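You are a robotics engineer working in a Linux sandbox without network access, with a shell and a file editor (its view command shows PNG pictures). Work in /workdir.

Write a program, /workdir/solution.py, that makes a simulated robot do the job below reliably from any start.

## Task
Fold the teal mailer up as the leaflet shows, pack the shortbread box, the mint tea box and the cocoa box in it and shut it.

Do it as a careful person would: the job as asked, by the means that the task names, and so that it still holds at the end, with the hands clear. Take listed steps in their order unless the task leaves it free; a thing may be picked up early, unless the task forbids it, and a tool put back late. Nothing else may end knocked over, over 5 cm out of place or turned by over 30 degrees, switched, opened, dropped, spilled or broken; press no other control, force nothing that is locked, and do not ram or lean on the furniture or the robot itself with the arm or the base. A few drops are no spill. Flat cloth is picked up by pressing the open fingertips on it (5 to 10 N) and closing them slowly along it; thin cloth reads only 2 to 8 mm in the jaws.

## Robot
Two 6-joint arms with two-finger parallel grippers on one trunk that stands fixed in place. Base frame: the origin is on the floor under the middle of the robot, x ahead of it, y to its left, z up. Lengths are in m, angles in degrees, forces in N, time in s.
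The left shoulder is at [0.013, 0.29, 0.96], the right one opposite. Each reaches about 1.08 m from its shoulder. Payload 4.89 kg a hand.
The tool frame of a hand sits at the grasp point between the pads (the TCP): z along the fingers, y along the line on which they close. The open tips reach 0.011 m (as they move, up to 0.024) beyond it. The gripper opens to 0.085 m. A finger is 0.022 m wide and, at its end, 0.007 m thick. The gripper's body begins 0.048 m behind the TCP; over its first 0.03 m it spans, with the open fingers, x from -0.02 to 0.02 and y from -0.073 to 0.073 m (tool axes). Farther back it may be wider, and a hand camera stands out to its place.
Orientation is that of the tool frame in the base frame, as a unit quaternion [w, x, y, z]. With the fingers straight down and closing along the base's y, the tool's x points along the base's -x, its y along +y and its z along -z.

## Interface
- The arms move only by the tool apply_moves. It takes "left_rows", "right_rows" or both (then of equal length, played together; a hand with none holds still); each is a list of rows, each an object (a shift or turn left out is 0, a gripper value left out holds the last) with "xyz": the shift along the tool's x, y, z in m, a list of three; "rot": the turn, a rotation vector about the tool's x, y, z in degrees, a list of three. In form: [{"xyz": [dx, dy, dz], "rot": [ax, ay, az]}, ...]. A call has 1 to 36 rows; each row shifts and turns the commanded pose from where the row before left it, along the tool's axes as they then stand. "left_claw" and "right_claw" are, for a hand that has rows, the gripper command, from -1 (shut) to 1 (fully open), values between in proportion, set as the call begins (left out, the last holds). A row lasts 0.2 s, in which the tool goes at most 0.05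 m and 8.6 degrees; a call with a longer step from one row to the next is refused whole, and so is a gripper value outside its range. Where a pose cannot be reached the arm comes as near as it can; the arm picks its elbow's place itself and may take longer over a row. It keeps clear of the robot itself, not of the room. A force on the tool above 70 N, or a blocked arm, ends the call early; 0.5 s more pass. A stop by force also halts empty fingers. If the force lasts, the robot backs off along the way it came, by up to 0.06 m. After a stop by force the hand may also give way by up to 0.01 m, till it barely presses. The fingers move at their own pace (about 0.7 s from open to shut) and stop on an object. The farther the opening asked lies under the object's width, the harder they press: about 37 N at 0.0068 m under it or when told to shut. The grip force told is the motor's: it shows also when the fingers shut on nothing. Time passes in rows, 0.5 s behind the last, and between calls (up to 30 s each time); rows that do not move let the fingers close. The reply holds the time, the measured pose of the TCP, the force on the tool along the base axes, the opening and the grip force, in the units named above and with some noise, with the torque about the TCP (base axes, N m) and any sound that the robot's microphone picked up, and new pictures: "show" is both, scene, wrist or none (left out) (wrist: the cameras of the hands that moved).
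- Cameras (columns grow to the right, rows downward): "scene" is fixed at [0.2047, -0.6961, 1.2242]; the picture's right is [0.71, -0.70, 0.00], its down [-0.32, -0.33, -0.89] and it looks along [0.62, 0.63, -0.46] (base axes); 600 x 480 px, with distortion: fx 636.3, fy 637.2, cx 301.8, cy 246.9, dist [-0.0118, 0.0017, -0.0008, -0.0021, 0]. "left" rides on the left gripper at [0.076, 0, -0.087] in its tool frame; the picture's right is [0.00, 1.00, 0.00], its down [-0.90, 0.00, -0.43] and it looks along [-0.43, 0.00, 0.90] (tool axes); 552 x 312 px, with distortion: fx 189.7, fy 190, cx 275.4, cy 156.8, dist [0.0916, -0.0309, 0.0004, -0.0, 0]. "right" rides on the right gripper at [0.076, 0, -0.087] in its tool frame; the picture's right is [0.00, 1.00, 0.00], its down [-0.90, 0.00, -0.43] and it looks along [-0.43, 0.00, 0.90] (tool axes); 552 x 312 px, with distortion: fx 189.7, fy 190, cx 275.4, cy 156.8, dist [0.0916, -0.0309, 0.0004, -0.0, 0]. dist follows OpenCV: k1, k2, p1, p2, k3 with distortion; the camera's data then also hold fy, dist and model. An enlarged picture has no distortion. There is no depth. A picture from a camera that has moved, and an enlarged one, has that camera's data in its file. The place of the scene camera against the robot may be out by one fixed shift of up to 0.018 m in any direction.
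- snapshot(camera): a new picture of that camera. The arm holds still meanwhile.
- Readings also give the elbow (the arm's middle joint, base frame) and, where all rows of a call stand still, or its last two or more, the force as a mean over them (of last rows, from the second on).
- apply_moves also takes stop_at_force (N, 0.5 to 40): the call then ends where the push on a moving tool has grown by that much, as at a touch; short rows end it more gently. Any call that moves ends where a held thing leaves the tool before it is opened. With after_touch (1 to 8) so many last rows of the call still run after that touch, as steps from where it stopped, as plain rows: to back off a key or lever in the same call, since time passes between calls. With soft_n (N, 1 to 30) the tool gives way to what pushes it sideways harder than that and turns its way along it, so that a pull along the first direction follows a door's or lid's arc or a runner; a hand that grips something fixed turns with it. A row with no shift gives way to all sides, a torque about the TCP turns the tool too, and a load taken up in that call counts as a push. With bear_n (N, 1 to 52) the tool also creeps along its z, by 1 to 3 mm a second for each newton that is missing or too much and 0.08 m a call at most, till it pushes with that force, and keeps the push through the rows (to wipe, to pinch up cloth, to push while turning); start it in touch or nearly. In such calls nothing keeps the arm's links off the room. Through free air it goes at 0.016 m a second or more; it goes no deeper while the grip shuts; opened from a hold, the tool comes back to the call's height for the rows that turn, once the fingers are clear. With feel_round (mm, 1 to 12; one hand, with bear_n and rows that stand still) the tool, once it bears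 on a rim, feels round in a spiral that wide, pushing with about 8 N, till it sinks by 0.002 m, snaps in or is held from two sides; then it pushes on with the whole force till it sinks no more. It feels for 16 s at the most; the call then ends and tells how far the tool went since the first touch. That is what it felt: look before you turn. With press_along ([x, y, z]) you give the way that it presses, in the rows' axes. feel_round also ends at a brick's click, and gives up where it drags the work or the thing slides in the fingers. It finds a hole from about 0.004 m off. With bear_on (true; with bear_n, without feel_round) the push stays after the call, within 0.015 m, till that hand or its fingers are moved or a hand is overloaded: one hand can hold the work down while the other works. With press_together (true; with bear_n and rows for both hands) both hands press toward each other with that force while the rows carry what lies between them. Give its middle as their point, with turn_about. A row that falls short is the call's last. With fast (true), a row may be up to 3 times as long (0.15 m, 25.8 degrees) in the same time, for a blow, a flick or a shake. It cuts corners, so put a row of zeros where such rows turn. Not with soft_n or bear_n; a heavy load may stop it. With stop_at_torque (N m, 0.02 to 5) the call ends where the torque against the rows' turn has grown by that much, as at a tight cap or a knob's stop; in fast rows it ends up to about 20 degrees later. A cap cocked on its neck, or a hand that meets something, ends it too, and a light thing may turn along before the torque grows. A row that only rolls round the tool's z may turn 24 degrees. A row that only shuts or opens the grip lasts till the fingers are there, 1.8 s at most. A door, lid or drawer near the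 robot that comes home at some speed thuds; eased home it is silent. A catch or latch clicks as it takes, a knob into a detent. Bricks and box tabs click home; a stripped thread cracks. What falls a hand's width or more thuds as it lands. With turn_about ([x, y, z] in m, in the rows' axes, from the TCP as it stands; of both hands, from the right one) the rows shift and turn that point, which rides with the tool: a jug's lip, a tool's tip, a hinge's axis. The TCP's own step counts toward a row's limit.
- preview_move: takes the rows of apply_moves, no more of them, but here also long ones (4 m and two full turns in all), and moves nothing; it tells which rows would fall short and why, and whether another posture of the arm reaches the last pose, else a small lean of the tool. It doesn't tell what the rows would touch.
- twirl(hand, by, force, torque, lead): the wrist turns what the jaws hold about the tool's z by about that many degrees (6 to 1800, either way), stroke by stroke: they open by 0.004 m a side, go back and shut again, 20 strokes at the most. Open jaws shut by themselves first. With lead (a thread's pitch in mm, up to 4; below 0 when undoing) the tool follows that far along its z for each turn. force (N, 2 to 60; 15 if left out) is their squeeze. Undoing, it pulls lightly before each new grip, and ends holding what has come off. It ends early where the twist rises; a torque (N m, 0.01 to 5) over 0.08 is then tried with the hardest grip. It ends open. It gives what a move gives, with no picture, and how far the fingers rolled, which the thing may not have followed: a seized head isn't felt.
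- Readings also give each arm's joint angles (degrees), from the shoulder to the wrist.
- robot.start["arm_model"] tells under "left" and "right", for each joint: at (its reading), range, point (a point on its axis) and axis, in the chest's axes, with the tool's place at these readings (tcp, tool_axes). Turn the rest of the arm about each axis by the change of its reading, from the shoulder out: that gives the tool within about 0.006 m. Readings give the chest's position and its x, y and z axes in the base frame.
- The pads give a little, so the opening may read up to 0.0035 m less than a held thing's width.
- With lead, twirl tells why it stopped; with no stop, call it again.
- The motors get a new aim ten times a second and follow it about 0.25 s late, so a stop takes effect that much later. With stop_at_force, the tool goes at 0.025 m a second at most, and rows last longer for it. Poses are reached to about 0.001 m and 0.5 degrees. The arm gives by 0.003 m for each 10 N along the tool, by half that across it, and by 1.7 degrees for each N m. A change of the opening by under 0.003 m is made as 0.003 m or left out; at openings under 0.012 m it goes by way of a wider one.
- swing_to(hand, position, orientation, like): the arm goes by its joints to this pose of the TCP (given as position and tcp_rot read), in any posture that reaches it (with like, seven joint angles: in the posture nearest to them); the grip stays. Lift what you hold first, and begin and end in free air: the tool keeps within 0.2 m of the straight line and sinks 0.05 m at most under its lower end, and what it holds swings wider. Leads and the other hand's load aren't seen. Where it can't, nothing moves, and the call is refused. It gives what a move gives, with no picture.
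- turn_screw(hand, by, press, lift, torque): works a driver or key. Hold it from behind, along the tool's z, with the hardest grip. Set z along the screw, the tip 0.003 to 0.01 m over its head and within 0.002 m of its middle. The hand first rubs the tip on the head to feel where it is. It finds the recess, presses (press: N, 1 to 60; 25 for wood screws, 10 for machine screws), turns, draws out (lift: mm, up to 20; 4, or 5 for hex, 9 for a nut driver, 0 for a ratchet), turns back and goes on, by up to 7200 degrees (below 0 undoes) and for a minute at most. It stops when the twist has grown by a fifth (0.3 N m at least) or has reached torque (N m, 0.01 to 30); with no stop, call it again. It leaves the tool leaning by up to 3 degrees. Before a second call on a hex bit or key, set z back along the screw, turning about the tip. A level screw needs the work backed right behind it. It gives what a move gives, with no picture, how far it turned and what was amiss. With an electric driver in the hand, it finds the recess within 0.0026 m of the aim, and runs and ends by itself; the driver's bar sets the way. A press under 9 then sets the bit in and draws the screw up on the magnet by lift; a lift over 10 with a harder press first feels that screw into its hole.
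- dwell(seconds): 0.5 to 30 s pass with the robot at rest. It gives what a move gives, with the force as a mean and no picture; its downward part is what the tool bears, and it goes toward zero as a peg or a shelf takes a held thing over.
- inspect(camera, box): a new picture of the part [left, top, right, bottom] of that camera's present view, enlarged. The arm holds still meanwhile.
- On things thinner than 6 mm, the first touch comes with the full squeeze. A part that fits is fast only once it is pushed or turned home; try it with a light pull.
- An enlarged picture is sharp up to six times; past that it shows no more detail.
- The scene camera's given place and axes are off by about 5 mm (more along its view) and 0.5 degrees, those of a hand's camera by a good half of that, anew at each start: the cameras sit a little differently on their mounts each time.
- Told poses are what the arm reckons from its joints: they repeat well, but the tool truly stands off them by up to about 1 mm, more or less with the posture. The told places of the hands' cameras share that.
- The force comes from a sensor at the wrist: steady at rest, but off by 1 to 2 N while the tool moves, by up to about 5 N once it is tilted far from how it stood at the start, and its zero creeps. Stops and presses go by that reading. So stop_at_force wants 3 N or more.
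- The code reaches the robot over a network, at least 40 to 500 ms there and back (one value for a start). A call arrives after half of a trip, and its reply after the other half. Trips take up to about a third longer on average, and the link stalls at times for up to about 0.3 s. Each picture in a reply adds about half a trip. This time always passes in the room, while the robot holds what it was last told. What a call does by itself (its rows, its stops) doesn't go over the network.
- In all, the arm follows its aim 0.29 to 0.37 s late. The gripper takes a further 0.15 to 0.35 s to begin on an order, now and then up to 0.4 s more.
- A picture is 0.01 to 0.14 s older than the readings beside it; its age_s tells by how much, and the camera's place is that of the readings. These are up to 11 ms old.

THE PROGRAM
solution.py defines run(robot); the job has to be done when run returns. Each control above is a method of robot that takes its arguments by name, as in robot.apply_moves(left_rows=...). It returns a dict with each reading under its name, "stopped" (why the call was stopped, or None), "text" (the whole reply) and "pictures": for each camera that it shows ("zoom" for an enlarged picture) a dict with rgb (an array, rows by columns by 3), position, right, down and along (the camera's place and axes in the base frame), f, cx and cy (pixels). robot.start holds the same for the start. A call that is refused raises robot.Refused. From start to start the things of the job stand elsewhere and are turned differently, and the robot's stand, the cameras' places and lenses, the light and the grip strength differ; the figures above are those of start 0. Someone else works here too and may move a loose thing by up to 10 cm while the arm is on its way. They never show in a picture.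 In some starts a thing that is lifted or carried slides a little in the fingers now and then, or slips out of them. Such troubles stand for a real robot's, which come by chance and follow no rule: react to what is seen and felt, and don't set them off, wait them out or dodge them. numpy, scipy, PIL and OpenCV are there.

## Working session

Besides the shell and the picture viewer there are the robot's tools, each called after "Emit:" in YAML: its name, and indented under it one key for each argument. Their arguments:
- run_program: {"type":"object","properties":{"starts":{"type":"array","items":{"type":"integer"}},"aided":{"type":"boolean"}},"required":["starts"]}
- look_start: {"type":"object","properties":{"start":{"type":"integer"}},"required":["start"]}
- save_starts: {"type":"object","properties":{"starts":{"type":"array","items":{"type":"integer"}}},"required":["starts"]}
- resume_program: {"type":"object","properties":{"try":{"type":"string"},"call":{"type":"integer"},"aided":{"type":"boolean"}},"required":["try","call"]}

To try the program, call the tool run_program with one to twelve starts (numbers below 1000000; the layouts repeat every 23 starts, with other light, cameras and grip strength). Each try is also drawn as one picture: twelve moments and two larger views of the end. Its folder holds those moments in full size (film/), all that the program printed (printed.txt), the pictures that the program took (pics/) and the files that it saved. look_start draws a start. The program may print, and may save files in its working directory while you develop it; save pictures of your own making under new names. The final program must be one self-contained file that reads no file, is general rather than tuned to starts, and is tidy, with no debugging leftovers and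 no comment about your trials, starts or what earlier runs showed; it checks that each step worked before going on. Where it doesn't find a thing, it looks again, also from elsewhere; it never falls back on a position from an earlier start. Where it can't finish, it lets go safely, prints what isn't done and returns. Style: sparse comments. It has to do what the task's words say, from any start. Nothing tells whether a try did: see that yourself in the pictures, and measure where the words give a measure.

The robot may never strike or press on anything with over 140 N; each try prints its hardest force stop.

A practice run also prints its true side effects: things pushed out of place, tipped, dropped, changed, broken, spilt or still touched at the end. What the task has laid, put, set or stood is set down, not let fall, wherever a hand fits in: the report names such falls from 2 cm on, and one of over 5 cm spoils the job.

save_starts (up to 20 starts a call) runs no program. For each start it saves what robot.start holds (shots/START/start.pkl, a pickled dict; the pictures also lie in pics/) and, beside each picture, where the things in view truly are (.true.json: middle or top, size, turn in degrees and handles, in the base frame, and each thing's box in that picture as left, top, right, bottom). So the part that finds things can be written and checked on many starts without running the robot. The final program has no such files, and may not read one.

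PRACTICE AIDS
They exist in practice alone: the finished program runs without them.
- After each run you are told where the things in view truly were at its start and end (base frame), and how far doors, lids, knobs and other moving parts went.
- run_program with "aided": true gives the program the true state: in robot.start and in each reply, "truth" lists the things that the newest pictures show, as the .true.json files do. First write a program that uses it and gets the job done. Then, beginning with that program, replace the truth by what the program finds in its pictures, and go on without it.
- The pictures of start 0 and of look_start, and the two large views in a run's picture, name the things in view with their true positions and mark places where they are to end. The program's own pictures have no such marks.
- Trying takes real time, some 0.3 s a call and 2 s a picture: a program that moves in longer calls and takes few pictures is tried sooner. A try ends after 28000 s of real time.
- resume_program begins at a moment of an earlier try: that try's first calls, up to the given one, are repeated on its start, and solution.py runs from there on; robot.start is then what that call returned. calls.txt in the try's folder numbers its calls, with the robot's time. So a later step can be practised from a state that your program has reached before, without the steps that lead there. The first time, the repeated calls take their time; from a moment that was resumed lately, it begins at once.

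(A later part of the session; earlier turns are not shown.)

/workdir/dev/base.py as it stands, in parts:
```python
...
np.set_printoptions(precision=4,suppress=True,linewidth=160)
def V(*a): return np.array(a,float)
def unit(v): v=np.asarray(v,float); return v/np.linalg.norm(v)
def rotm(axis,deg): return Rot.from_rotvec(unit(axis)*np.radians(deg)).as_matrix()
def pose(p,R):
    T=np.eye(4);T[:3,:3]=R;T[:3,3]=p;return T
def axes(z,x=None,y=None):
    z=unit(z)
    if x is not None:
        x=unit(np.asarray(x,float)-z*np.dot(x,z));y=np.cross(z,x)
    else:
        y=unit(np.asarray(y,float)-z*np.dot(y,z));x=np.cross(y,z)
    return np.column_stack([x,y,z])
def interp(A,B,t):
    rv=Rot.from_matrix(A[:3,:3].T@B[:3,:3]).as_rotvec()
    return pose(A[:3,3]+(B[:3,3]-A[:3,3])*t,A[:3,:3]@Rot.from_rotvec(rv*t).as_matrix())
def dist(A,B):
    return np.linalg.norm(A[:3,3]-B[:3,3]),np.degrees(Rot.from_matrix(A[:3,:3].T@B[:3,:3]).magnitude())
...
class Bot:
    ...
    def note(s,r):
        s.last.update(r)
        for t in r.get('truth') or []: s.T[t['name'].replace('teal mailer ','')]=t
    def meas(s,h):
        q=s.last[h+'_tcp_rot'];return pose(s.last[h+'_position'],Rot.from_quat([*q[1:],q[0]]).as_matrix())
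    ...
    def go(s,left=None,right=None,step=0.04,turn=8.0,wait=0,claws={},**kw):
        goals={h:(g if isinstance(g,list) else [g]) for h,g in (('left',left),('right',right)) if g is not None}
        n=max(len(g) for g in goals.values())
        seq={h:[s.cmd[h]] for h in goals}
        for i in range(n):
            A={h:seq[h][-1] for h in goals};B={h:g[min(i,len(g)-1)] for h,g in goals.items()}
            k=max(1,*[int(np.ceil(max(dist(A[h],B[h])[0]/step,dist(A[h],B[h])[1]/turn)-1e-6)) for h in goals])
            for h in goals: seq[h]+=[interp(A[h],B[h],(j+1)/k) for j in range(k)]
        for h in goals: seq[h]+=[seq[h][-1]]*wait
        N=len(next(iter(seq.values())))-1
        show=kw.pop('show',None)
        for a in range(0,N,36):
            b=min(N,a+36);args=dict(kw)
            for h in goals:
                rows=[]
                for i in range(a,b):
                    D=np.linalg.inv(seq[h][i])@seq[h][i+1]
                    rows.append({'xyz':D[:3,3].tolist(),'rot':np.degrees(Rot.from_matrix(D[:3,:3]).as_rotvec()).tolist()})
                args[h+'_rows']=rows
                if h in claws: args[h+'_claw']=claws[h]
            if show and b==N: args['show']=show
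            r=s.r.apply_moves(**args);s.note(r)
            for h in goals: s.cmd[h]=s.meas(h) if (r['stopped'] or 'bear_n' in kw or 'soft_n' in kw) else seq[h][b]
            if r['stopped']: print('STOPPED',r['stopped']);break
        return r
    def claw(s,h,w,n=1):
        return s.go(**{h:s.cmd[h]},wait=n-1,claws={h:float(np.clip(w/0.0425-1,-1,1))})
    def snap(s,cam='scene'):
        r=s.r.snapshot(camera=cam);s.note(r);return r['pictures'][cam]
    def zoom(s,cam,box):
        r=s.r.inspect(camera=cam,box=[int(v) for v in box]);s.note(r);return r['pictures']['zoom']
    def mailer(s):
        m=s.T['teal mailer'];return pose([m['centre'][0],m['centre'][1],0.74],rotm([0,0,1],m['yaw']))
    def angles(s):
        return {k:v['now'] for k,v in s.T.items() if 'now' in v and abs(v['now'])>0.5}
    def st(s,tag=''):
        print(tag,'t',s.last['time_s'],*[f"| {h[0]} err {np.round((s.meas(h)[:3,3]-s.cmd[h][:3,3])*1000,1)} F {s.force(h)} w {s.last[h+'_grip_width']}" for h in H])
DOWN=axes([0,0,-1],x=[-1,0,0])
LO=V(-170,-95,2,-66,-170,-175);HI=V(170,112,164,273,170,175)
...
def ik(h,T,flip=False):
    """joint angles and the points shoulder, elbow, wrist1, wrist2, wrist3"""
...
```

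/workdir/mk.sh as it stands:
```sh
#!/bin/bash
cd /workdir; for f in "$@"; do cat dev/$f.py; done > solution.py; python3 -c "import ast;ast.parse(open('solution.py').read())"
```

```bash
cd /workdir; python3 - <<'E'
s=open('dev/base.py').read()
s=s.replace("""            if r['stopped']: print('STOPPED',r['stopped']);break
""","""            if r['stopped']: print('STOPPED',r['stopped']);break
            extra=[l for l in r['text'].split('\\n') if not l.startswith(('time_s','left_','right_','chest','left joints','right joints'))]
            if extra: print('  TEXT',extra)
            for h in goals:
                d=dist(s.cmd[h],s.meas(h))
                if d[0]>0.01 or d[1]>5: print('  OFF',h,d);s.cmd[h]=s.meas(h)
""")
s+='''
def up(T,dz,dx=0,dy=0):
    T=T.copy();T[:3,3]+=(dx,dy,dz);return T
def tip(p,R,off=(0,0,0.0)):
    return pose(np.asarray(p,float)-R@np.asarray(off,float),R)
'''
open('dev/base.py','w').write(s)
E
cat > dev/e2.py <<'E'
def run(robot):
    b=Bot(robot);M=b.mailer()
    P=M@pose([0,0,0.03],axes([0,0,-1],x=[0,-1,0]))
    b.go(left=pose([0.45,0.2,1.0],DOWN),right=up(P,0.05));b.go(right=P);b.st()
    r=b.go(right=up(P,-0.025),step=0.002,stop_at_force=5);b.st('touch');print(b.meas('right')[:3,3])
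    b.go(right=b.cmd['right'],wait=3);b.st('still');print(b.meas('right')[:3,3])
    for i in range(2):
        b.go(right=up(b.cmd['right'],-0.001),wait=3);b.st('press');print(b.meas('right')[:3,3])
    b.go(right=up(b.cmd['right'],0,-0.05),step=0.005);b.st('drag');b.snap('right');print(b.T['teal mailer'])
    b.go(right=up(b.cmd['right'],0,-0.05),step=0.01,wait=2);b.st('drag');b.snap('right');print(b.T['teal mailer'])
    b.go(right=up(b.cmd['right'],0.04));b.claw('right',0)
    b.go(right=up(b.cmd['right'],-0.02));
    r=b.go(right=up(b.cmd['right'],-0.025),step=0.002,stop_at_force=5);b.st('touch closed');print(b.meas('right')[:3,3])
    b.go(right=up(b.cmd['right'],0.02));b.snap()
    M=b.mailer()
    Rr=axes([-0.5,0,-1],x=[0,1,0]);Rr=axes([0,0.5,-1],x=[1,0,0.0])@rotm([0,0,1],180)
    P=M@tip([0.04,0.02,0.02],axes([-0.6,0,-1],x=[1,0,0]),(0,0,0.02))
    b.go(right=P);b.st()
    r=b.go(right=up(P,-0.025),step=0.002,stop_at_force=10);b.st('touch tilted');print(b.meas('right')[:3,3])
    Rl=axes([0.4,1,-0.25],x=[0,0,1])
    def fp(a,r=0.047,gap=0.0015):
        a=np.radians(a);p=V(-0.05,-0.059,0.0015)+r*V(0,-np.cos(a),np.sin(a))+gap*V(0,-np.sin(a),-np.cos(a))
        return M@tip(p,Rl,(0.011,0,0.022))
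    b.go(left=up(fp(-10),0.05,-0.08),claws={'left':-1});b.go(left=up(fp(-10),0,-0.08));b.go(left=fp(-10),wait=3);b.st('below')
    a0=-10
    for a in (20,45,70,90,110):
        b.go(left=[fp(x) for x in np.arange(a0,a+0.1,5)],wait=3,show='scene');b.st(a);print('  held',b.angles())
        b.go(left=[fp(x) for x in np.arange(a,-5.1,-5)],wait=2,show='scene');print('  free',b.angles());a0=-5
    b.note(robot.dwell(seconds=20));b.snap();print('  later',b.angles())
E
./mk.sh base e2; cat > last.sh <<'E'
#!/bin/bash
cd /workdir; d=$(ls -d runs/* | sort -V | tail -1); echo $d; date; cat $d/printed.txt | cut -c1-260
E
chmod +x last.sh
```

```text
(no output)
```

Emit:
run_program:
  starts: [19]
  aided: true

```text
start 19: the program ran to its end; ended at 81 s after 33 calls; force stops 0; side effects: tea mailer is still touched; picture: runs/004_start19/film.png
truly, at the start (base frame, m): teal mailer middle [0.722, -0.105, 0.741], turned -92.0 degrees; shortbread box middle [0.722, -0.377, 0.755], turned -18.0 degrees; teal mailer inside top [0.726, -0.106, 0.743], turned -92.0 degrees; mint tea box middle [0.832, 0.192, 0.758], turned 29.0 degrees; cocoa box middle [0.965, -0.348, 0.757], turned -90.0 degrees; teal mailer right inner wall middle [0.714, -0.293, 0.741], turned to 0.0 degrees (shut 90.0, open 0.0); teal mailer right wall top middle [0.716, -0.261, 0.741], turned to 0.0 degrees (shut 90.0, open 0.0); teal mailer right front ear middle [0.63, -0.218, 0.741], turned to -0.0 degrees (shut 90.0, open 0.0); teal mailer right outer wall middle [0.717, -0.228, 0.741], turned to -0.0 degrees (shut 90.0, open 0.0); teal mailer left front ear middle [0.64, 0.014, 0.741], turned to -0.0 degrees (shut 90.0, open 0.0); teal mailer left inner wall middle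 [0.73, 0.083, 0.741], turned to 0.0 degrees (shut 90.0, open 0.0); teal mailer left wall top middle [0.729, 0.05, 0.741], turned to 0.0 degrees (shut 90.0, open 0.0); teal mailer right back ear middle [0.804, -0.225, 0.741], turned to 0.0 degrees (shut 90.0, open 0.0); teal mailer left outer wall middle [0.727, 0.018, 0.741], turned to -0.0 degrees (shut 90.0, open 0.0); teal mailer front wall middle [0.634, -0.102, 0.741], turned to 0.0 degrees (shut 90.0, open 0.0); teal mailer right lid wing middle [0.894, -0.216, 0.741], turned to 0.0 degrees (shut 90.0, open 0.0)
truly, at the end (base frame, m): teal mailer middle [0.671, -0.109, 0.741], turned -101.0 degrees; shortbread box middle [0.722, -0.377, 0.755], turned -18.0 degrees; teal mailer inside top [0.675, -0.11, 0.743], turned -101.0 degrees; mint tea box middle [0.832, 0.192, 0.758], turned 29.0 degrees; cocoa box middle [0.965, -0.348, 0.757], turned -90.0 degrees; teal mailer front wall middle [0.584, -0.092, 0.742], turned to 0.3 degrees (shut 90.0, open 0.0); teal mailer right outer wall middle [0.647, -0.23, 0.742], turned to 0.0 degrees (shut 90.0, open 0.0); teal mailer left front ear middle [0.608, 0.022, 0.742], turned to 0.0 degrees (shut 90.0, open 0.0); teal mailer back wall middle [0.758, -0.126, 0.741], turned to -0.0 degrees (shut 90.0, open 0.0); teal mailer right front ear middle [0.563, -0.206, 0.742], turned to 0.0 degrees (shut 90.0, open 0.0); teal mailer right wall top middle [0.641, -0.262, 0.742], turned to 0.0 degrees (shut 90.0, open 0.0); teal mailer right back ear middle [0.734, -0.24, 0.742], turned to 0.0 degrees (shut 90.0, open 0.0); teal mailer right inner wall middle [0.634, -0.294, 0.742], turned to 0.0 degrees (shut 90.0, open 0.0); teal mailer left outer wall middle [0.694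, 0.012, 0.742], turned to 0.0 degrees (shut 90.0, open 0.0); teal mailer left wall top middle [0.701, 0.044, 0.742], turned to -0.0 degrees (shut 90.0, open 0.0); teal mailer lid middle [0.843, -0.143, 0.741], turned to 0.0 degrees (shut 90.0, open 0.0)
truly, parts that move: teal mailer right inner wall turns from 90 (shut) to 0 (open) degrees: 0 at the start, 0 to 0 on the way, 0 at the end; teal mailer right wall top turns from 90 (shut) to 0 (open) degrees: 0 at the start, 0 to 0 on the way, 0 at the end; teal mailer right front ear turns from 90 (shut) to 0 (open) degrees: -0 at the start, -0 to -0 on the way, 0 at the end; teal mailer right outer wall turns from 90 (shut) to 0 (open) degrees: -0 at the start, -0 to -0 on the way, 0 at the end; teal mailer left front ear turns from 90 (shut) to 0 (open) degrees: -0 at the start, -0 to -0 on the way, 0 at the end; teal mailer left inner wall turns from 90 (shut) to 0 (open) degrees: 0 at the start, 0 to 0 on the way, 0 at the end; teal mailer left wall top turns from 90 (shut) to 0 (open) degrees: 0 at the start, 0 to 0 on the way, -0 at the end; teal mailer right back ear turns from 90 (shut) to 0 (open) degrees: 0 at the start, 0 to 0 on the way, 0 at the end
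08 m and 4.0 degrees)']
  OFF left (np.float64(0.030296965240137072), np.float64(7.855490401009454))
  free {}
  TEXT ['left hand out of reach, approached as far as the arm can: row 1 (row 1: joint 6 at its end (1 is at the shoulder); short by 0.02 m and 8.0 degrees)']
  OFF left (np.float64(0.03683941616009369), np.float64(7.518993719589015))
45 t 49.0 | l err [0. 0. 0.] F [-0.5 -1.4  0.4] w 0.0 | r err [-0.1  0.1  0. ] F [-0.3 -0.3  0.1] w 0.0
  held {}
  TEXT ['left hand out of reach, approached as far as the arm can: row 1 (row 1: joint 6 at its end (1 is at the shoulder); short by 0.024 m and 7.0 degrees)']
  OFF left (np.float64(0.02269583968434848), np.float64(7.31774924497174))
  free {}
  TEXT ['left hand out of reach, approached as far as the arm can: row 1 (row 1: joint 6 at its end (1 is at the shoulder); short by 0.021 m and 7.0 degrees)']
  OFF left (np.float64(0.04431173844507536), np.float64(7.317749244971741))
70 t 51.9 | l err [0. 0. 0.] F [-0.5 -1.5  0.1] w 0.0 | r err [0.  0.1 0. ] F [ 0.7 -0.3 -0.1] w 0.0
  held {}
  TEXT ['left hand out of reach, approached as far as the arm can: row 1 (row 1: joint 6 at its end (1 is at the shoulder); short by 0.011 m and 3.0 degrees)']
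  OFF left (np.float64(0.028370236260093946), np.float64(7.317749244971741))
  free {}
  TEXT ['left hand out of reach, approached as far as the arm can: row 1 (row 1: joint 6 at its end (1 is at the shoulder); short by 0.02 m and 7.0 degrees)']
  OFF left (np.float64(0.053204705325518784), np.float64(7.51455056739564))
90 t 54.8 | l err [0. 0. 0.] F [-0.4 -0.6  1.7] w 0.0 | r err [0.  0.1 0. ] F [-0.2 -0.5 -0.2] w 0.0
  held {}
  TEXT ['left hand out of reach, approached as far as the arm can: row 1 (row 1: joint 6 at its end (1 is at the shoulder); short by 0.008 m and 4.0 degrees)']
  OFF left (np.float64(0.03630705018069748), np.float64(7.113699695609512))
  free {}
  TEXT ['left hand out of reach, approached as far as the arm can: row 1 (row 1: joint 6 at its end (1 is at the shoulder); short by 0.025 m and 7.0 degrees)']
  OFF left (np.float64(0.05743272663875097), np.float64(6.9141409231402315))
110 t 57.6 | l err [0. 0. 0.] F [ 0.5 -1.1  0.7] w 0.0 | r err [-0.1  0.1  0. ] F [ 0.3 -0.8 -0.4] w 0.0
  held {}
  TEXT ['left hand out of reach, approached as far as the arm can: row 1 (row 1: joint 6 at its end (1 is at the shoulder); short by 0.009 m and 3.0 degrees)']
  OFF left (np.float64(0.04327607135628598), np.float64(6.882366568062841))
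  free {}
  later {}
```

```bash
cd /workdir; ./last.sh
```

```text
runs/004_start19
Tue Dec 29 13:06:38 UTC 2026
 t 5.0 | l err [ 0.  -0.1 -0.3] F [1.1 0.1 0.3] w 0.0853 | r err [ 0.4 -1.1 -0.1] F [-0.2  0.4  0.8] w 0.0853
STOPPED stopped in row 12 (right hand): the force on the tool changed by as much as was asked; the commanded pose now lies on the row's line, as far along as the tool got
touch t 8.3 | l err [ 0.2 -0.1 -0.3] F [ 1.  -0.2  0.4] w 0.0853 | r err [0. 0. 0.] F [ 1.  -0.6  0.8] w 0.0853
[ 0.7224 -0.1058  0.7538]
still t 11.0 | l err [ 0.1 -0.1 -0.3] F [ 1.1 -0.2  0.4] w 0.0853 | r err [-0.5  0.5 -0.1] F [ 2.1 -1.6  2. ] w 0.0853
[ 0.7219 -0.1053  0.7537]
press t 12.9 | l err [ 0.  -0.1 -0.2] F [ 0.9 -0.2  0.2] w 0.0853 | r err [-0.5  0.9  1.2] F [ 1.4 -1.2  5.3] w 0.0853
[ 0.7219 -0.1049  0.754 ]
press t 14.7 | l err [ 0.  -0.1 -0.2] F [ 1.1 -0.2  0.4] w 0.0853 | r err [-0.5  0.9  2.1] F [ 0.3 -1.5  7.1] w 0.0855
[ 0.7219 -0.1049  0.7539]
drag t 17.8 | l err [ 0.  -0.1 -0.3] F [ 1.1 -0.1  0.5] w 0.0853 | r err [1.2 0.8 2.1] F [ 3.2 -1.   5.8] w 0.0853
{'name': 'teal mailer', 'centre': [0.679, -0.104, 0.741], 'size': [0.186, 0.118, 0.003], 'yaw': -93.0, 'tilt': 0, 'foot_top_z': [0.74, 0.743]}
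drag t 20.9 | l err [ 0.1 -0.1 -0.3] F [1.2 0.  0.4] w 0.0853 | r err [1.2 0.2 2. ] F [ 3.5 -0.4  6.1] w 0.0855
{'name': 'teal mailer', 'centre': [0.64, -0.104, 0.741], 'size': [0.186, 0.118, 0.003], 'yaw': -93.0, 'tilt': 0, 'foot_top_z': [0.74, 0.743]}
STOPPED stopped in row 6 (right hand): the force on the tool changed by as much as was asked; the commanded pose now lies on the row's line, as far along as the tool got
touch closed t 28.9 | l err [ 0.2 -0.1 -0.3] F [0.8 0.1 0.4] w 0.0853 | r err [0. 0. 0.] F [ 0.4 -0.2  1.1] w 0.0
[ 0.6222 -0.1054  0.7668]
 t 34.5 | l err [ 0.2 -0.2 -0.3] F [0.4 0.7 1.1] w 0.0853 | r err [0.2 0.8 0.3] F [ 0.2 -0.4 -0.6] w 0.0
STOPPED stopped in row 8 (right hand): the force on the tool changed by as much as was asked; the commanded pose now lies on the row's line, as far along as the tool got
touch tilted t 37.0 | l err [ 0.2 -0.1 -0.3] F [0.3 0.7 1.2] w 0.0853 | r err [0. 0. 0.] F [ 0.4 -0.3  0.3] w 0.0
[ 0.6562 -0.1554  0.7689]
  TEXT ['left hand out of reach, approached as far as the arm can: row 20 (row 20: joint 6 at its end (1 is at the shoulder); short by 0.005 m and 3.0 degrees)']
  OFF left (np.float64(0.021183985580746304), np.float64(10.5444253341793))
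  TEXT ['left hand out of reach, approached as far as the arm can: row 1 (row 1: joint 6 at its end (1 is at the shoulder); short by 0.022 m and 5.0 degrees)']
  OFF left (np.float64(0.05480441120455977), np.float64(10.265261116707128))
  TEXT ['left hand out of reach, approached as far as the arm can: row 2 (row 2: joint 6 at its end (1 is at the shoulder); short by 0.031 m and 6.0 degrees)']
  OFF left (np.float64(0.062255185952324814), np.float64(8.841727490141437))
below t 44.8 | l err [0. 0. 0.] F [-0.1 -0.8  0.6] w 0.0 | r err [-0.1  0.1  0. ] F [-0.4 -0.6  0.7] w 0.0
  TEXT ['left hand out of reach, approached as far as the arm can: row 1 (row 1: joint 6 at its end (1 is at the shoulder); short by 0.01 m and 4.0 degrees)']
  OFF left (np.float64(0.03472795448300269), np.float64(8.253076510654354))
20 t 46.0 | l err [0. 0. 0.] F [-0.2 -0.3  0.4] w 0.0 | r err [-0.1  0.1  0. ] F [-0.4 -0.4  1. ] w 0.0
  held {}
  TEXT ['left hand out of reach, approached as far as the arm can: row 1 (row 1: joint 6 at its end (1 is at the shoulder); short by 0.008 m and 4.0 degrees)']
  OFF left (np.float64(0.030296965240137072), np.float64(7.855490401009454))
  free {}
  TEXT ['left hand out of reach, approached as far as the arm can: row 1 (row 1: joint 6 at its end (1 is at the shoulder); short by 0.02 m and 8.0 degrees)']
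  OFF left (np.float64(0.03683941616009369), np.float64(7.518993719589015))
45 t 49.0 | l err [0. 0. 0.] F [-0.5 -1.4  0.4] w 0.0 | r err [-0.1  0.1  0. ] F [-0.3 -0.3  0.1] w 0.0
  held {}
  TEXT ['left hand out of reach, approached as far as the arm can: row 1 (row 1: joint 6 at its end (1 is at the shoulder); short by 0.024 m and 7.0 degrees)']
  OFF left (np.float64(0.02269583968434848), np.float64(7.31774924497174))
  free {}
  TEXT ['left hand out of reach, approached as far as the arm can: row 1 (row 1: joint 6 at its end (1 is at the shoulder); short by 0.021 m and 7.0 degrees)']
  OFF left (np.float64(0.04431173844507536), np.float64(7.317749244971741))
70 t 51.9 | l err [0. 0. 0.] F [-0.5 -1.5  0.1] w 0.0 | r err [0.  0.1 0. ] F [ 0.7 -0.3 -0.1] w 0.0
  held {}
  TEXT ['left hand out of reach, approached as far as the arm can: row 1 (row 1: joint 6 at its end (1 is at the shoulder); short by 0.011 m and 3.0 degrees)']
  OFF left (np.float64(0.028370236260093946), np.float64(7.317749244971741))
  free {}
  TEXT ['left hand out of reach, approached as far as the arm can: row 1 (row 1: joint 6 at its end (1 is at the shoulder); short by 0.02 m and 7.0 degrees)']
  OFF left (np.float64(0.053204705325518784), np.float64(7.51455056739564))
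90 t 54.8 | l err [0. 0. 0.] F [-0.4 -0.6  1.7] w 0.0 | r err [0.  0.1 0. ] F [-0.2 -0.5 -0.2] w 0.0
  held {}
  TEXT ['left hand out of reach, approached as far as the arm can: row 1 (row 1: joint 6 at its end (1 is at the shoulder); short by 0.008 m and 4.0 degrees)']
  OFF left (np.float64(0.03630705018069748), np.float64(7.113699695609512))
  free {}
  TEXT ['left hand out of reach, approached as far as the arm can: row 1 (row 1: joint 6 at its end (1 is at the shoulder); short by 0.025 m and 7.0 degrees)']
  OFF left (np.float64(0.05743272663875097), np.float64(6.9141409231402315))
110 t 57.6 | l err [0. 0. 0.] F [ 0.5 -1.1  0.7] w 0.0 | r err [-0.1  0.1  0. ] F [ 0.3 -0.8 -0.4] w 0.0
  held {}
  TEXT ['left hand out of reach, approached as far as the arm can: row 1 (row 1: joint 6 at its end (1 is at the shoulder); short by 0.009 m and 3.0 degrees)']
  OFF left (np.float64(0.04327607135628598), np.float64(6.882366568062841))
  free {}
  later {}
```

```bash
cd /workdir; python3 - <<'E'
s=open('dev/base.py').read()
s=s.replace("""            if r['stopped']: print('STOPPED',r['stopped']);break
""","""            if r['stopped']:
                if 'as was asked' not in r['stopped']: print('STOPPED',r['stopped'])
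                break
""")
s=s.replace("""            if extra: print('  TEXT',extra)
""","""            if extra: print('  TEXT',extra)
            if any('out of reach' in l for l in extra): raise RuntimeError('reach')
""")
s=s.replace("""        N=len(next(iter(seq.values())))-1
""","""        N=len(next(iter(seq.values())))-1
        for h in goals:
            for T in seq[h][1:]:
                a=ik(h,T)
                if a is None or (a[0]<LO).any() or (a[0]>HI).any(): raise RuntimeError(f'ik {h} {T[:3,3]} {None if a is None else a[0]}')
""")
s=s.replace("def V(*a)","""_log=open('log.txt','w')
def print(*a,**k):
    _log.write(' '.join(str(x) for x in a)+'\\n');_log.flush()
def V(*a)""",1)
open('dev/base.py','w').write(s)
E
sed -i 's#cat $d/printed.txt#cat $d/printed.txt $(find $d -name log.txt)#' last.sh; cat runs/004_start19/calls.txt | head -20 | tr '\n' ';'
cat > dev/e2.py <<'E'
def run(robot):
    b=Bot(robot);b.snap();M=b.mailer();print(b.T['teal mailer'])
    b.go(right=up(b.cmd['right'],-0.003),wait=2);b.st('hold')
    Rl=axes([0.4,1,-0.25],x=[-1,0,0])
    def fp(a,r=0.047,gap=0.0015):
        a=np.radians(a);p=V(-0.05,-0.059,0.0015)+r*V(0,-np.cos(a),np.sin(a))+gap*V(0,-np.sin(a),-np.cos(a))
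        return M@tip(p,Rl,(0.0,0,0.024))
    b.go(left=up(fp(-15),0.05,-0.08),claws={'left':-1});b.go(left=up(fp(-15),0,-0.08));b.go(left=fp(-15),wait=3);b.st('below')
    a0=-15
    for a in (20,45,70,90,110):
        b.go(left=[fp(x) for x in np.arange(a0,a+0.1,5)],wait=3,show='scene');b.st(a);print('  held',b.angles())
        b.go(left=[fp(x) for x in np.arange(a,-15.1,-10)],wait=2,show='scene');b.st();print('  free',b.angles());a0=-5
    b.note(robot.dwell(seconds=20));b.snap();print('  later',b.angles())
E
./mk.sh base e2
```

```text
1 3.7 s apply_moves;2 5.0 s apply_moves;3 8.3 s apply_moves;4 11.0 s apply_moves;5 12.9 s apply_moves;6 14.7 s apply_moves;7 17.8 s apply_moves;8 18.3 s snapshot;9 20.9 s apply_moves;10 21.4 s snapshot;11 23.7 s apply_moves;12 25.7 s apply_moves;13 26.9 s apply_moves;14 28.9 s apply_moves;15 30.2 s apply_moves;16 30.7 s snapshot;17 34.5 s apply_moves;18 37.0 s apply_moves;19 42.1 s apply_moves;20 43.4 s apply_moves;
```

Emit:
resume_program:
  try: "004_start19"
  call: 18
  aided: true

```text
start 19: the program crashed; ended at 43 s after 3 calls; force stops 0; side effects: tea mailer is still touched; picture: runs/005_start19/film.png
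truly, at the start (base frame, m): teal mailer middle [0.722, -0.105, 0.741], turned -92.0 degrees; shortbread box middle [0.722, -0.377, 0.755], turned -18.0 degrees; teal mailer inside top [0.726, -0.106, 0.743], turned -92.0 degrees; mint tea box middle [0.832, 0.192, 0.758], turned 29.0 degrees; cocoa box middle [0.965, -0.348, 0.757], turned -90.0 degrees; teal mailer right inner wall middle [0.714, -0.293, 0.741], turned to 0.0 degrees (shut 90.0, open 0.0); teal mailer right wall top middle [0.716, -0.261, 0.741], turned to 0.0 degrees (shut 90.0, open 0.0); teal mailer right front ear middle [0.63, -0.218, 0.741], turned to -0.0 degrees (shut 90.0, open 0.0); teal mailer right outer wall middle [0.717, -0.228, 0.741], turned to -0.0 degrees (shut 90.0, open 0.0); teal mailer left front ear middle [0.64, 0.014, 0.741], turned to -0.0 degrees (shut 90.0, open 0.0); teal mailer left inner wall middle [0.73, 0.083, 0.741], turned to 0.0 degrees (shut 90.0, open 0.0); teal mailer left wall top middle [0.729, 0.05, 0.741], turned to 0.0 degrees (shut 90.0, open 0.0); teal mailer right back ear middle [0.804, -0.225, 0.741], turned to 0.0 degrees (shut 90.0, open 0.0); teal mailer left outer wall middle [0.727, 0.018, 0.741], turned to -0.0 degrees (shut 90.0, open 0.0); teal mailer front wall middle [0.634, -0.102, 0.741], turned to 0.0 degrees (shut 90.0, open 0.0); teal mailer right lid wing middle [0.894, -0.216, 0.741], turned to 0.0 degrees (shut 90.0, open 0.0)
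truly, at the end (base frame, m): teal mailer middle [0.639, -0.104, 0.741], turned -93.0 degrees; shortbread box middle [0.722, -0.377, 0.755], turned -18.0 degrees; teal mailer inside top [0.643, -0.105, 0.743], turned -93.0 degrees; mint tea box middle [0.832, 0.192, 0.758], turned 29.0 degrees; cocoa box middle [0.965, -0.348, 0.757], turned -90.0 degrees; teal mailer right outer wall middle [0.633, -0.227, 0.742], turned to 0.0 degrees (shut 90.0, open 0.0); teal mailer back wall middle [0.728, -0.109, 0.741], turned to -0.0 degrees (shut 90.0, open 0.0); teal mailer right back ear middle [0.72, -0.225, 0.742], turned to 0.0 degrees (shut 90.0, open 0.0); teal mailer right wall top middle [0.631, -0.26, 0.742], turned to -0.0 degrees (shut 90.0, open 0.0); teal mailer front wall middle [0.551, -0.1, 0.742], turned to 0.0 degrees (shut 90.0, open 0.0); teal mailer right front ear middle [0.546, -0.216, 0.742], turned to 0.0 degrees (shut 90.0, open 0.0); teal mailer right inner wall middle [0.63, -0.292, 0.742], turned to -0.0 degrees (shut 90.0, open 0.0); teal mailer left front ear middle [0.558, 0.016, 0.742], turned to 0.0 degrees (shut 90.0, open 0.0); teal mailer lid middle [0.815, -0.114, 0.741], turned to 0.0 degrees (shut 90.0, open 0.0); teal mailer right lid wing middle [0.81, -0.217, 0.742], turned to 0.0 degrees (shut 90.0, open 0.0); teal mailer left outer wall middle [0.646, 0.018, 0.742], turned to 0.0 degrees (shut 90.0, open 0.0)
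truly, parts that move: teal mailer right inner wall turns from 90 (shut) to 0 (open) degrees: 0 at the start, 0 to 0 on the way, -0 at the end; teal mailer right wall top turns from 90 (shut) to 0 (open) degrees: 0 at the start, 0 to 0 on the way, -0 at the end; teal mailer right front ear turns from 90 (shut) to 0 (open) degrees: -0 at the start, -0 to -0 on the way, 0 at the end; teal mailer right outer wall turns from 90 (shut) to 0 (open) degrees: -0 at the start, -0 to -0 on the way, 0 at the end; teal mailer left front ear turns from 90 (shut) to 0 (open) degrees: -0 at the start, -0 to -0 on the way, 0 at the end; teal mailer left inner wall turns from 90 (shut) to 0 (open) degrees: 0 at the start, 0 to 0 on the way, 0 at the end; teal mailer left wall top turns from 90 (shut) to 0 (open) degrees: 0 at the start, 0 to 0 on the way, -0 at the end; teal mailer right back ear turns from 90 (shut) to 0 (open) degrees: 0 at the start, 0 to 0 on the way, 0 at the end
Traceback (most recent call last):
  File "solution.py", line 123, in run
    b.go(left=up(fp(-15),0.05,-0.08),claws={'left':-1});b.go(left=up(fp(-15),0,-0.08));b.go(left=fp(-15),wait=3);b.st('below')
    ~~~~^^^^^^^^^^^^^^^^^^^^^^^^^^^^^^^^^^^^^^^^^^^^^^^
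  File "solution.py", line 67, in go
    if any('out of reach' in l for l in extra): raise RuntimeError('reach')
                                                ^^^^^^^^^^^^^^^^^^^^^^^^^^^
RuntimeError: reach
```

```bash
cd /workdir; ./last.sh
```

```text
runs/005_start19
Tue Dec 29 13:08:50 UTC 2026
Traceback (most recent call last):
  File "solution.py", line 123, in run
    b.go(left=up(fp(-15),0.05,-0.08),claws={'left':-1});b.go(left=up(fp(-15),0,-0.08));b.go(left=fp(-15),wait=3);b.st('below')
    ~~~~^^^^^^^^^^^^^^^^^^^^^^^^^^^^^^^^^^^^^^^^^^^^^^^
  File "solution.py", line 67, in go
    if any('out of reach' in l for l in extra): raise RuntimeError('reach')
                                                ^^^^^^^^^^^^^^^^^^^^^^^^^^^
RuntimeError: reach
{'name': 'teal mailer', 'centre': [0.639, -0.104, 0.741], 'size': [0.186, 0.118, 0.003], 'yaw': -93.0, 'tilt': 0, 'foot_top_z': [0.74, 0.743]}
hold t 39.3 | l err [-0.2  0.   0.1] F [0.4 0.6 1.1] w 0.0853 | r err [0.  0.  2.8] F [-1.3 -0.5  6.5] w 0.0
  TEXT ["left hand out of reach, approached as far as the arm can: row 13 (row 13: the arm would meet the robot's body; short by 0.013 m and 5.0 degrees)"]
```

```bash
cd /workdir; cat > dev/e2.py <<'E'
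def run(robot):
    b=Bot(robot);b.snap();M=b.mailer();print(b.T['teal mailer'])
    b.go(right=up(b.cmd['right'],-0.004),wait=2);b.st('hold')
    Rl=axes([0.3,1,-0.8],x=[-1,0,0])
    def fp(a,r=0.047,gap=0.0015):
        a=np.radians(a);p=V(-0.05,-0.059,0.0015)+r*V(0,-np.cos(a),np.sin(a))+gap*V(0,-np.sin(a),-np.cos(a))
        return M@tip(p,Rl,(0.0,0,0.024))
    b.go(left=up(fp(-25),0.08,-0.05),claws={'left':-1});b.go(left=up(fp(-25),0,-0.05));b.go(left=fp(-25),wait=3);b.st('below')
    a0=-25
    for a in (20,45,70,90,110):
        b.go(left=[fp(x) for x in np.arange(a0,a+0.1,5)],wait=3,show='scene');b.st(a);print('  held',b.angles())
        b.go(left=[fp(x) for x in np.arange(a,-25.1,-10)],wait=2,show='scene');b.st();print('  free',b.angles());a0=-15
    b.note(robot.dwell(seconds=20));b.snap();print('  later',b.angles())
E
./mk.sh base e2
```

```text
(no output)
```

Emit:
resume_program:
  try: "004_start19"
  call: 18
  aided: true

```text
start 19: the program ran to its end; ended at 113 s after 17 calls; force stops 0; side effects: tea mailer is still touched; picture: runs/006_start19/film.png
truly, at the start (base frame, m): teal mailer middle [0.722, -0.105, 0.741], turned -92.0 degrees; shortbread box middle [0.722, -0.377, 0.755], turned -18.0 degrees; teal mailer inside top [0.726, -0.106, 0.743], turned -92.0 degrees; mint tea box middle [0.832, 0.192, 0.758], turned 29.0 degrees; cocoa box middle [0.965, -0.348, 0.757], turned -90.0 degrees; teal mailer right inner wall middle [0.714, -0.293, 0.741], turned to 0.0 degrees (shut 90.0, open 0.0); teal mailer right wall top middle [0.716, -0.261, 0.741], turned to 0.0 degrees (shut 90.0, open 0.0); teal mailer right front ear middle [0.63, -0.218, 0.741], turned to -0.0 degrees (shut 90.0, open 0.0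); teal mailer right outer wall middle [0.717, -0.228, 0.741], turned to -0.0 degrees (shut 90.0, open 0.0); teal mailer left front ear middle [0.64, 0.014, 0.741], turned to -0.0 degrees (shut 90.0, open 0.0); teal mailer left inner wall middle [0.73, 0.083, 0.741], turned to 0.0 degrees (shut 90.0, open 0.0); teal mailer left wall top middle [0.729, 0.05, 0.741], turned to 0.0 degrees (shut 90.0, open 0.0); teal mailer right back ear middle [0.804, -0.225, 0.741], turned to 0.0 degrees (shut 90.0, open 0.0); teal mailer left outer wall middle [0.727, 0.018, 0.741], turned to -0.0 degrees (shut 90.0, open 0.0); teal mailer front wall middle [0.634, -0.102, 0.741], turned to 0.0 degrees (shut 90.0, open 0.0); teal mailer right lid wing middle [0.894, -0.216, 0.741], turned to 0.0 degrees (shut 90.0, open 0.0)
truly, at the end (base frame, m): teal mailer middle [0.652, -0.104, 0.741], turned -101.0 degrees; shortbread box middle [0.722, -0.377, 0.755], turned -18.0 degrees; teal mailer inside top [0.656, -0.105, 0.743], turned -101.0 degrees; mint tea box middle [0.832, 0.192, 0.758], turned 29.0 degrees; cocoa box middle [0.965, -0.348, 0.757], turned -90.0 degrees; teal mailer front wall middle [0.57, -0.089, 0.758], turned to 35.3 degrees (shut 90.0, open 0.0); teal mailer right outer wall middle [0.629, -0.225, 0.742], turned to 0.7 degrees (shut 90.0, open 0.0); teal mailer back wall middle [0.739, -0.12, 0.741], turned to -0.0 degrees (shut 90.0, open 0.0); teal mailer left front ear middle [0.592, 0.025, 0.758], turned to 0.4 degrees (shut 90.0, open 0.0); teal mailer right back ear middle [0.716, -0.234, 0.742], turned to 1.3 degrees (shut 90.0, open 0.0); teal mailer right wall top middle [0.623, -0.257, 0.742], turned to -0.0 degrees (shut 90.0, open 0.0); teal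 mailer right front ear middle [0.55, -0.203, 0.758], turned to 0.0 degrees (shut 90.0, open 0.0); teal mailer right inner wall middle [0.618, -0.289, 0.743], turned to -0.0 degrees (shut 90.0, open 0.0); teal mailer left outer wall middle [0.674, 0.017, 0.742], turned to 0.0 degrees (shut 90.0, open 0.0); teal mailer lid middle [0.824, -0.136, 0.741], turned to 0.0 degrees (shut 90.0, open 0.0); teal mailer right lid wing middle [0.807, -0.238, 0.742], turned to 1.1 degrees (shut 90.0, open 0.0)
truly, parts that move: teal mailer right inner wall turns from 90 (shut) to 0 (open) degrees: 0 at the start, 0 to 0 on the way, -0 at the end; teal mailer right wall top turns from 90 (shut) to 0 (open) degrees: 0 at the start, 0 to 0 on the way, -0 at the end; teal mailer right front ear turns from 90 (shut) to 0 (open) degrees: -0 at the start, -0 to -0 on the way, 0 at the end; teal mailer right outer wall turns from 90 (shut) to 0 (open) degrees: -0 at the start, -0 to 1.3 on the way, 0.7 at the end; teal mailer left front ear turns from 90 (shut) to 0 (open) degrees: -0 at the start, -0 to 0.4 on the way, 0.4 at the end; teal mailer left inner wall turns from 90 (shut) to 0 (open) degrees: 0 at the start, 0 to 0 on the way, 0 at the end; teal mailer left wall top turns from 90 (shut) to 0 (open) degrees: 0 at the start, 0 to 0 on the way, -0 at the end; teal mailer right back ear turns from 90 (shut) to 0 (open) degrees: 0 at the start, 0 to 1.3 on the way, 1.3 at the end
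```

```bash
cd /workdir; ./last.sh
```

```text
runs/006_start19
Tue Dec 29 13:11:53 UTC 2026
{'name': 'teal mailer', 'centre': [0.639, -0.104, 0.741], 'size': [0.186, 0.118, 0.003], 'yaw': -93.0, 'tilt': 0, 'foot_top_z': [0.74, 0.743]}
hold t 39.3 | l err [-0.3  0.1  0.1] F [0.3 0.7 1.1] w 0.0853 | r err [0.  0.  3.7] F [-2.1 -0.6  8.7] w 0.0
below t 46.7 | l err [ 0.   0.3 -0.1] F [-2.6  0.9 -1.3] w 0.0 | r err [ 1.2 -0.3  3.5] F [ 0.6 -0.3  8.2] w 0.0
20 t 50.3 | l err [-0.3  0.3 -0.5] F [-0.2 -0.7 -4.1] w 0.0 | r err [ 1.3 -0.5  6.5] F [-0.4 -0.6 15.5] w 0.0
  held {'right outer wall': 0.9, 'back wall': 4.4, 'front wall': 21.0}
 t 52.9 | l err [ 0.3 -0.   0.2] F [ 0.2 -0.6  1.1] w 0.0 | r err [ 1.5 -0.4  3.7] F [ 1.7 -0.6  8.8] w 0.0
  free {'right outer wall': 0.8, 'front wall': 7.8}
45 t 57.4 | l err [0.3 0.2 0. ] F [-1.6 -1.5 -3.7] w 0.0 | r err [ 1.6 -0.4  6.7] F [ 0.9 -0.2 16.4] w 0.0
  held {'right outer wall': 0.9, 'back wall': 4.4, 'front wall': 40.1}
 t 60.5 | l err [0.1 0.4 0.8] F [-0.1 -0.8  0.9] w 0.0 | r err [ 1.2 -0.3  3.6] F [ 1.9 -0.1  8.8] w 0.0
  free {'right outer wall': 0.9, 'front wall': 18.4}
70 t 66.0 | l err [-0.9  0.3  0.1] F [-2.7  0.7 -2. ] w 0.0 | r err [ 1.9 -0.2  5. ] F [ 2.8  0.8 11.5] w 0.0
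  held {'right outer wall': 0.8, 'back wall': 2.0, 'front wall': 63.4}
 t 69.6 | l err [-3.8  1.6  3.2] F [-10.8   2.7   7.6] w 0.0 | r err [ 1.7 -1.8  5. ] F [ 2.5 -3.4 10.9] w 0.0
  free {'right outer wall': 1.3, 'back wall': 0.6, 'right back ear': 1.2, 'front wall': -10.2, 'right lid wing': 1.1}
90 t 75.8 | l err [-0.9  0.4  2. ] F [-3.2 -0.1  0.9] w 0.0 | r err [ 1.9 -0.2  3.6] F [4.2 0.3 8. ] w 0.0
  held {'right outer wall': 0.7, 'right back ear': 1.3, 'front wall': 71.7, 'right lid wing': 1.1}
 t 79.8 | l err [-0.4  0.1  0.6] F [-0.1 -0.4  2. ] w 0.0 | r err [ 1.7 -0.3  3.6] F [3.4 0.1 8.6] w 0.0
  free {'right outer wall': 0.7, 'right back ear': 1.3, 'front wall': 36.1, 'right lid wing': 1.1}
110 t 86.8 | l err [-0.9  0.6  0.5] F [ 0.4 -1.2  1.6] w 0.0 | r err [ 1.4 -0.4  3.6] F [ 2.2 -0.5  9. ] w 0.0
  held {'right outer wall': 0.7, 'right back ear': 1.3, 'front wall': 36.2, 'right lid wing': 1.1}
 t 91.3 | l err [-0.2  0.1  0.3] F [0.6 0.4 1.5] w 0.0 | r err [ 1.4 -0.4  3.6] F [ 2.4 -0.3  8.7] w 0.0
  free {'right outer wall': 0.7, 'right back ear': 1.3, 'front wall': 35.3, 'right lid wing': 1.1}
  later {'right outer wall': 0.7, 'right back ear': 1.3, 'front wall': 35.3, 'right lid wing': 1.1}
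```

View /workdir/runs/006_start19/film.png

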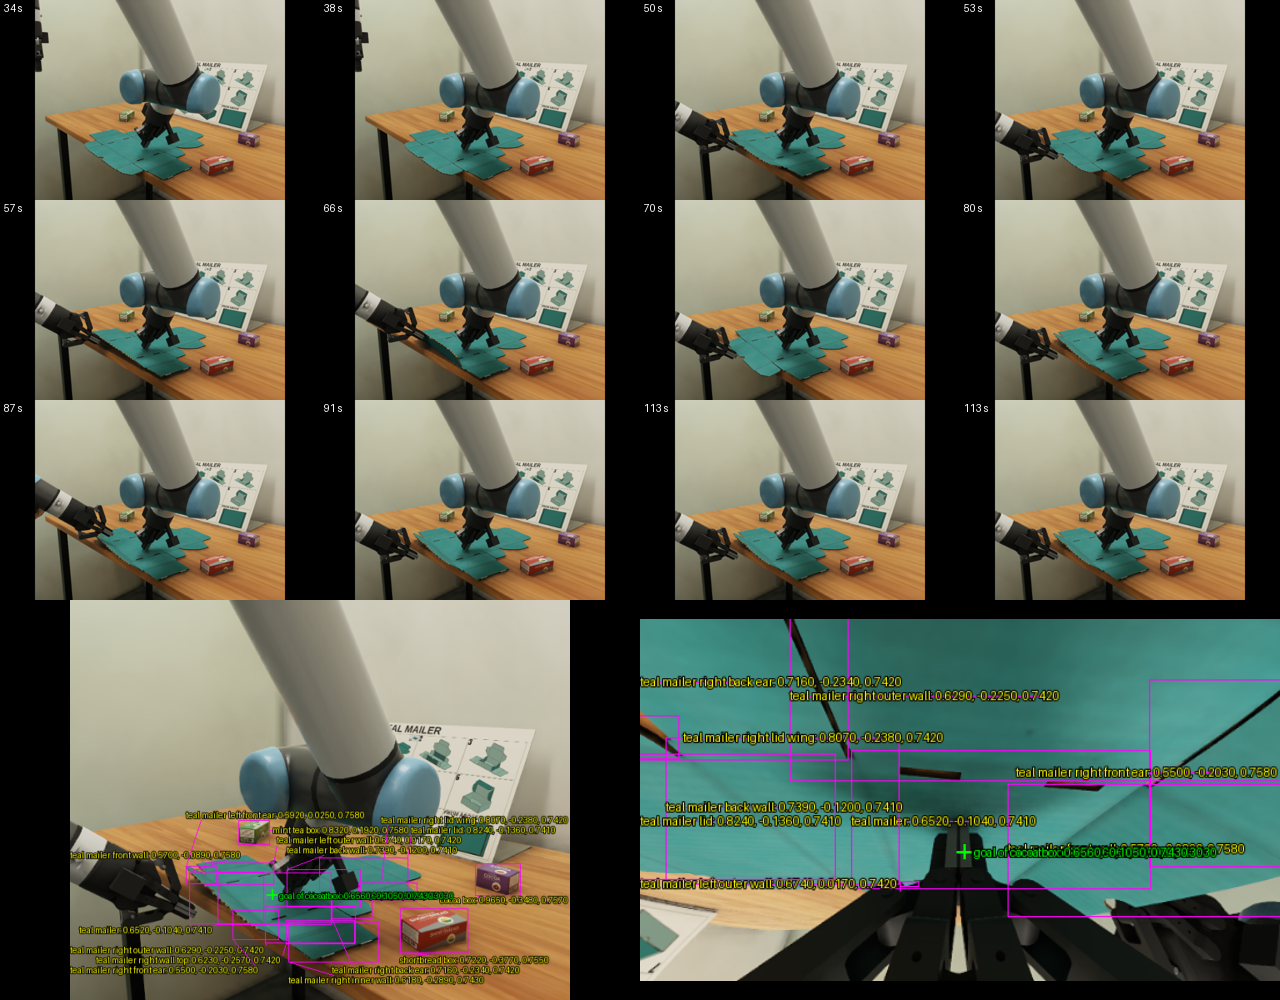

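```bash
cd /workdir; cat >> dev/base.py <<'E'
def fitM(b):
    """mailer pose from the true pivots (finer than the rounded yaw)"""
    M=b.mailer();P={'front wall':(0,-58.9),'back wall':(0,58.9),'left outer wall':(-93.2,0),'right outer wall':(93.2,0)}
    return M
def drag(b,h,grab,goal,force=10):
    """press the open fingers on the base at grab (mailer xy) and bring the mailer to goal"""
    for it in range(4):
        M=b.mailer();d=dist(M,goal)
        print('drag',M[:2,3],b.T['teal mailer']['yaw'])
        if d[0]<0.004 and d[1]<1.5: break
        best=None
        for roll in (0,90,180,270):
            G=pose([*grab,0.014],rotm([0,0,1],roll)@axes([0,0,-1],x=[0,-1,0]))
            q=[ik(h,X@G) for X in (M,interp(M,goal,0.5),goal)]
            if any(a is None for a in q): continue
            q=[a[0][5] for a in q]
            if abs(q[0]-q[1])>120 or abs(q[2]-q[1])>120: continue
            c=max(map(abs,q))
            if best is None or c<best[0]: best=(c,G)
        G=best[1]
        b.go(**{h:[up(M@G,0.04),up(M@G,0.002)]},claws={h:1})
        b.go(**{h:up(M@G,-0.003)},step=0.002)
        b.go(**{h:up(goal@G,-0.003)},step=0.02,turn=5)
        b.go(**{h:up(goal@G,0.04)},show='wrist')
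E
cat > dev/e3.py <<'E'
def run(robot):
    b=Bot(robot)
    b.go(left=pose([0.45,0.3,1.0],DOWN))
    drag(b,'right',(0,0.02),pose([0.66,-0.08,0.74],rotm([0,0,1],0)))
    M=b.mailer();print(b.T['teal mailer'])
    R=DOWN@rotm([0,1,0],12)
    b.go(left=pose([0.35,0.5,1.05],DOWN))
    for cx,cy in [(-0.16,0.0),(-0.05,-0.07),(-0.08,0.09),(-0.06,0.2)]:
        c=(M@V(cx,cy,0,1))[:3]+V(0,0,0.22)
        r=b.go(right=pose(c-R@V(0.076,0,-0.087),R),wait=1,show='wrist')
        for box in ([186,60,366,165],[216,80,336,150]):
            b.zoom('right',box)
    pickle.dump(b.T,open('T.pkl','wb'))
E
./mk.sh base e3
```

```text
(no output)
```

Emit:
run_program:
  starts: [12]
  aided: true

```text
start 12: the program ran to its end; ended at 37 s after 30 calls; force stops 0; side effects: none; picture: runs/007_start12/film.png
truly, at the start (base frame, m): teal mailer middle [0.75, -0.165, 0.741], turned -2.0 degrees; shortbread box middle [0.824, -0.378, 0.755], turned -123.0 degrees; teal mailer inside top [0.75, -0.161, 0.743], turned -2.0 degrees; mint tea box middle [0.946, 0.099, 0.758], turned 71.0 degrees; cocoa box middle [1.006, -0.364, 0.757], turned -66.0 degrees; teal mailer left lid wing middle [0.653, 0.015, 0.741], turned to 0.0 degrees (shut 90.0, open 0.0); teal mailer left front ear middle [0.63, -0.248, 0.741], turned to -0.0 degrees (shut 90.0, open 0.0); teal mailer front wall middle [0.746, -0.254, 0.741], turned to 0.0 degrees (shut 90.0, open 0.0); teal mailer tuck flap middle [0.76, 0.093, 0.741], turned to -0.0 degrees (shut 90.0, open 0.0); teal mailer left back ear middle [0.637, -0.073, 0.741], turned to 0.0 degrees (shut 90.0, open 0.0); teal mailer left outer wall middle [0.627, -0.16, 0.741], turned to -0.0 degrees (shut 90.0, open 0.0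); teal mailer left wall top middle [0.594, -0.159, 0.741], turned to -0.0 degrees (shut 90.0, open 0.0); teal mailer lid middle [0.757, 0.01, 0.741], turned to -0.0 degrees (shut 90.0, open 0.0); teal mailer left inner wall middle [0.562, -0.158, 0.741], turned to -0.0 degrees (shut 90.0, open 0.0); teal mailer right front ear middle [0.862, -0.257, 0.741], turned to -0.0 degrees (shut 90.0, open 0.0); teal mailer back wall middle [0.753, -0.077, 0.741], turned to -0.0 degrees (shut 90.0, open 0.0)
truly, at the end (base frame, m): teal mailer middle [0.662, -0.082, 0.741], turned -2.0 degrees; shortbread box middle [0.824, -0.378, 0.755], turned -123.0 degrees; teal mailer inside top [0.662, -0.078, 0.743], turned -2.0 degrees; mint tea box middle [0.946, 0.099, 0.758], turned 71.0 degrees; cocoa box middle [1.006, -0.364, 0.757], turned -66.0 degrees; teal mailer lid middle [0.667, 0.093, 0.742], turned to 0.0 degrees (shut 90.0, open 0.0); teal mailer tuck flap middle [0.669, 0.176, 0.742], turned to 0.0 degrees (shut 90.0, open 0.0); teal mailer left lid wing middle [0.563, 0.097, 0.742], turned to 0.0 degrees (shut 90.0, open 0.0); teal mailer right lid wing middle [0.771, 0.092, 0.742], turned to 0.0 degrees (shut 90.0, open 0.0); teal mailer back wall middle [0.665, 0.007, 0.741], turned to -0.0 degrees (shut 90.0, open 0.0); teal mailer left back ear middle [0.548, 0.008, 0.742], turned to 0.0 degrees (shut 90.0, open 0.0); teal mailer right back ear middle [0.781, 0.002, 0.742], turned to 0.0 degrees (shut 90.0, open 0.0); teal mailer left outer wall middle [0.539, -0.079, 0.741], turned to -0.0 degrees (shut 90.0, open 0.0); teal mailer right outer wall middle [0.785, -0.085, 0.742], turned to 0.0 degrees (shut 90.0, open 0.0); teal mailer left wall top middle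 [0.506, -0.078, 0.741], turned to -0.0 degrees (shut 90.0, open 0.0); teal mailer right wall top middle [0.818, -0.086, 0.742], turned to -0.0 degrees (shut 90.0, open 0.0)
truly, parts that move: teal mailer left lid wing turns from 90 (shut) to 0 (open) degrees: 0 at the start, 0 to 0 on the way, 0 at the end; teal mailer left front ear turns from 90 (shut) to 0 (open) degrees: -0 at the start, -0 to -0 on the way, 0 at the end; teal mailer front wall turns from 90 (shut) to 0 (open) degrees: 0 at the start, 0 to 0 on the way, 0 at the end; teal mailer tuck flap turns from 90 (shut) to 0 (open) degrees: -0 at the start, -0 to -0 on the way, 0 at the end; teal mailer left back ear turns from 90 (shut) to 0 (open) degrees: 0 at the start, 0 to 0 on the way, 0 at the end; teal mailer left outer wall turns from 90 (shut) to 0 (open) degrees: -0 at the start, -0 to -0 on the way, -0 at the end; teal mailer left wall top turns from 90 (shut) to 0 (open) degrees: -0 at the start, -0 to -0 on the way, -0 at the end; teal mailer lid turns from 90 (shut) to 0 (open) degrees: -0 at the start, -0 to -0 on the way, 0 at the end
```

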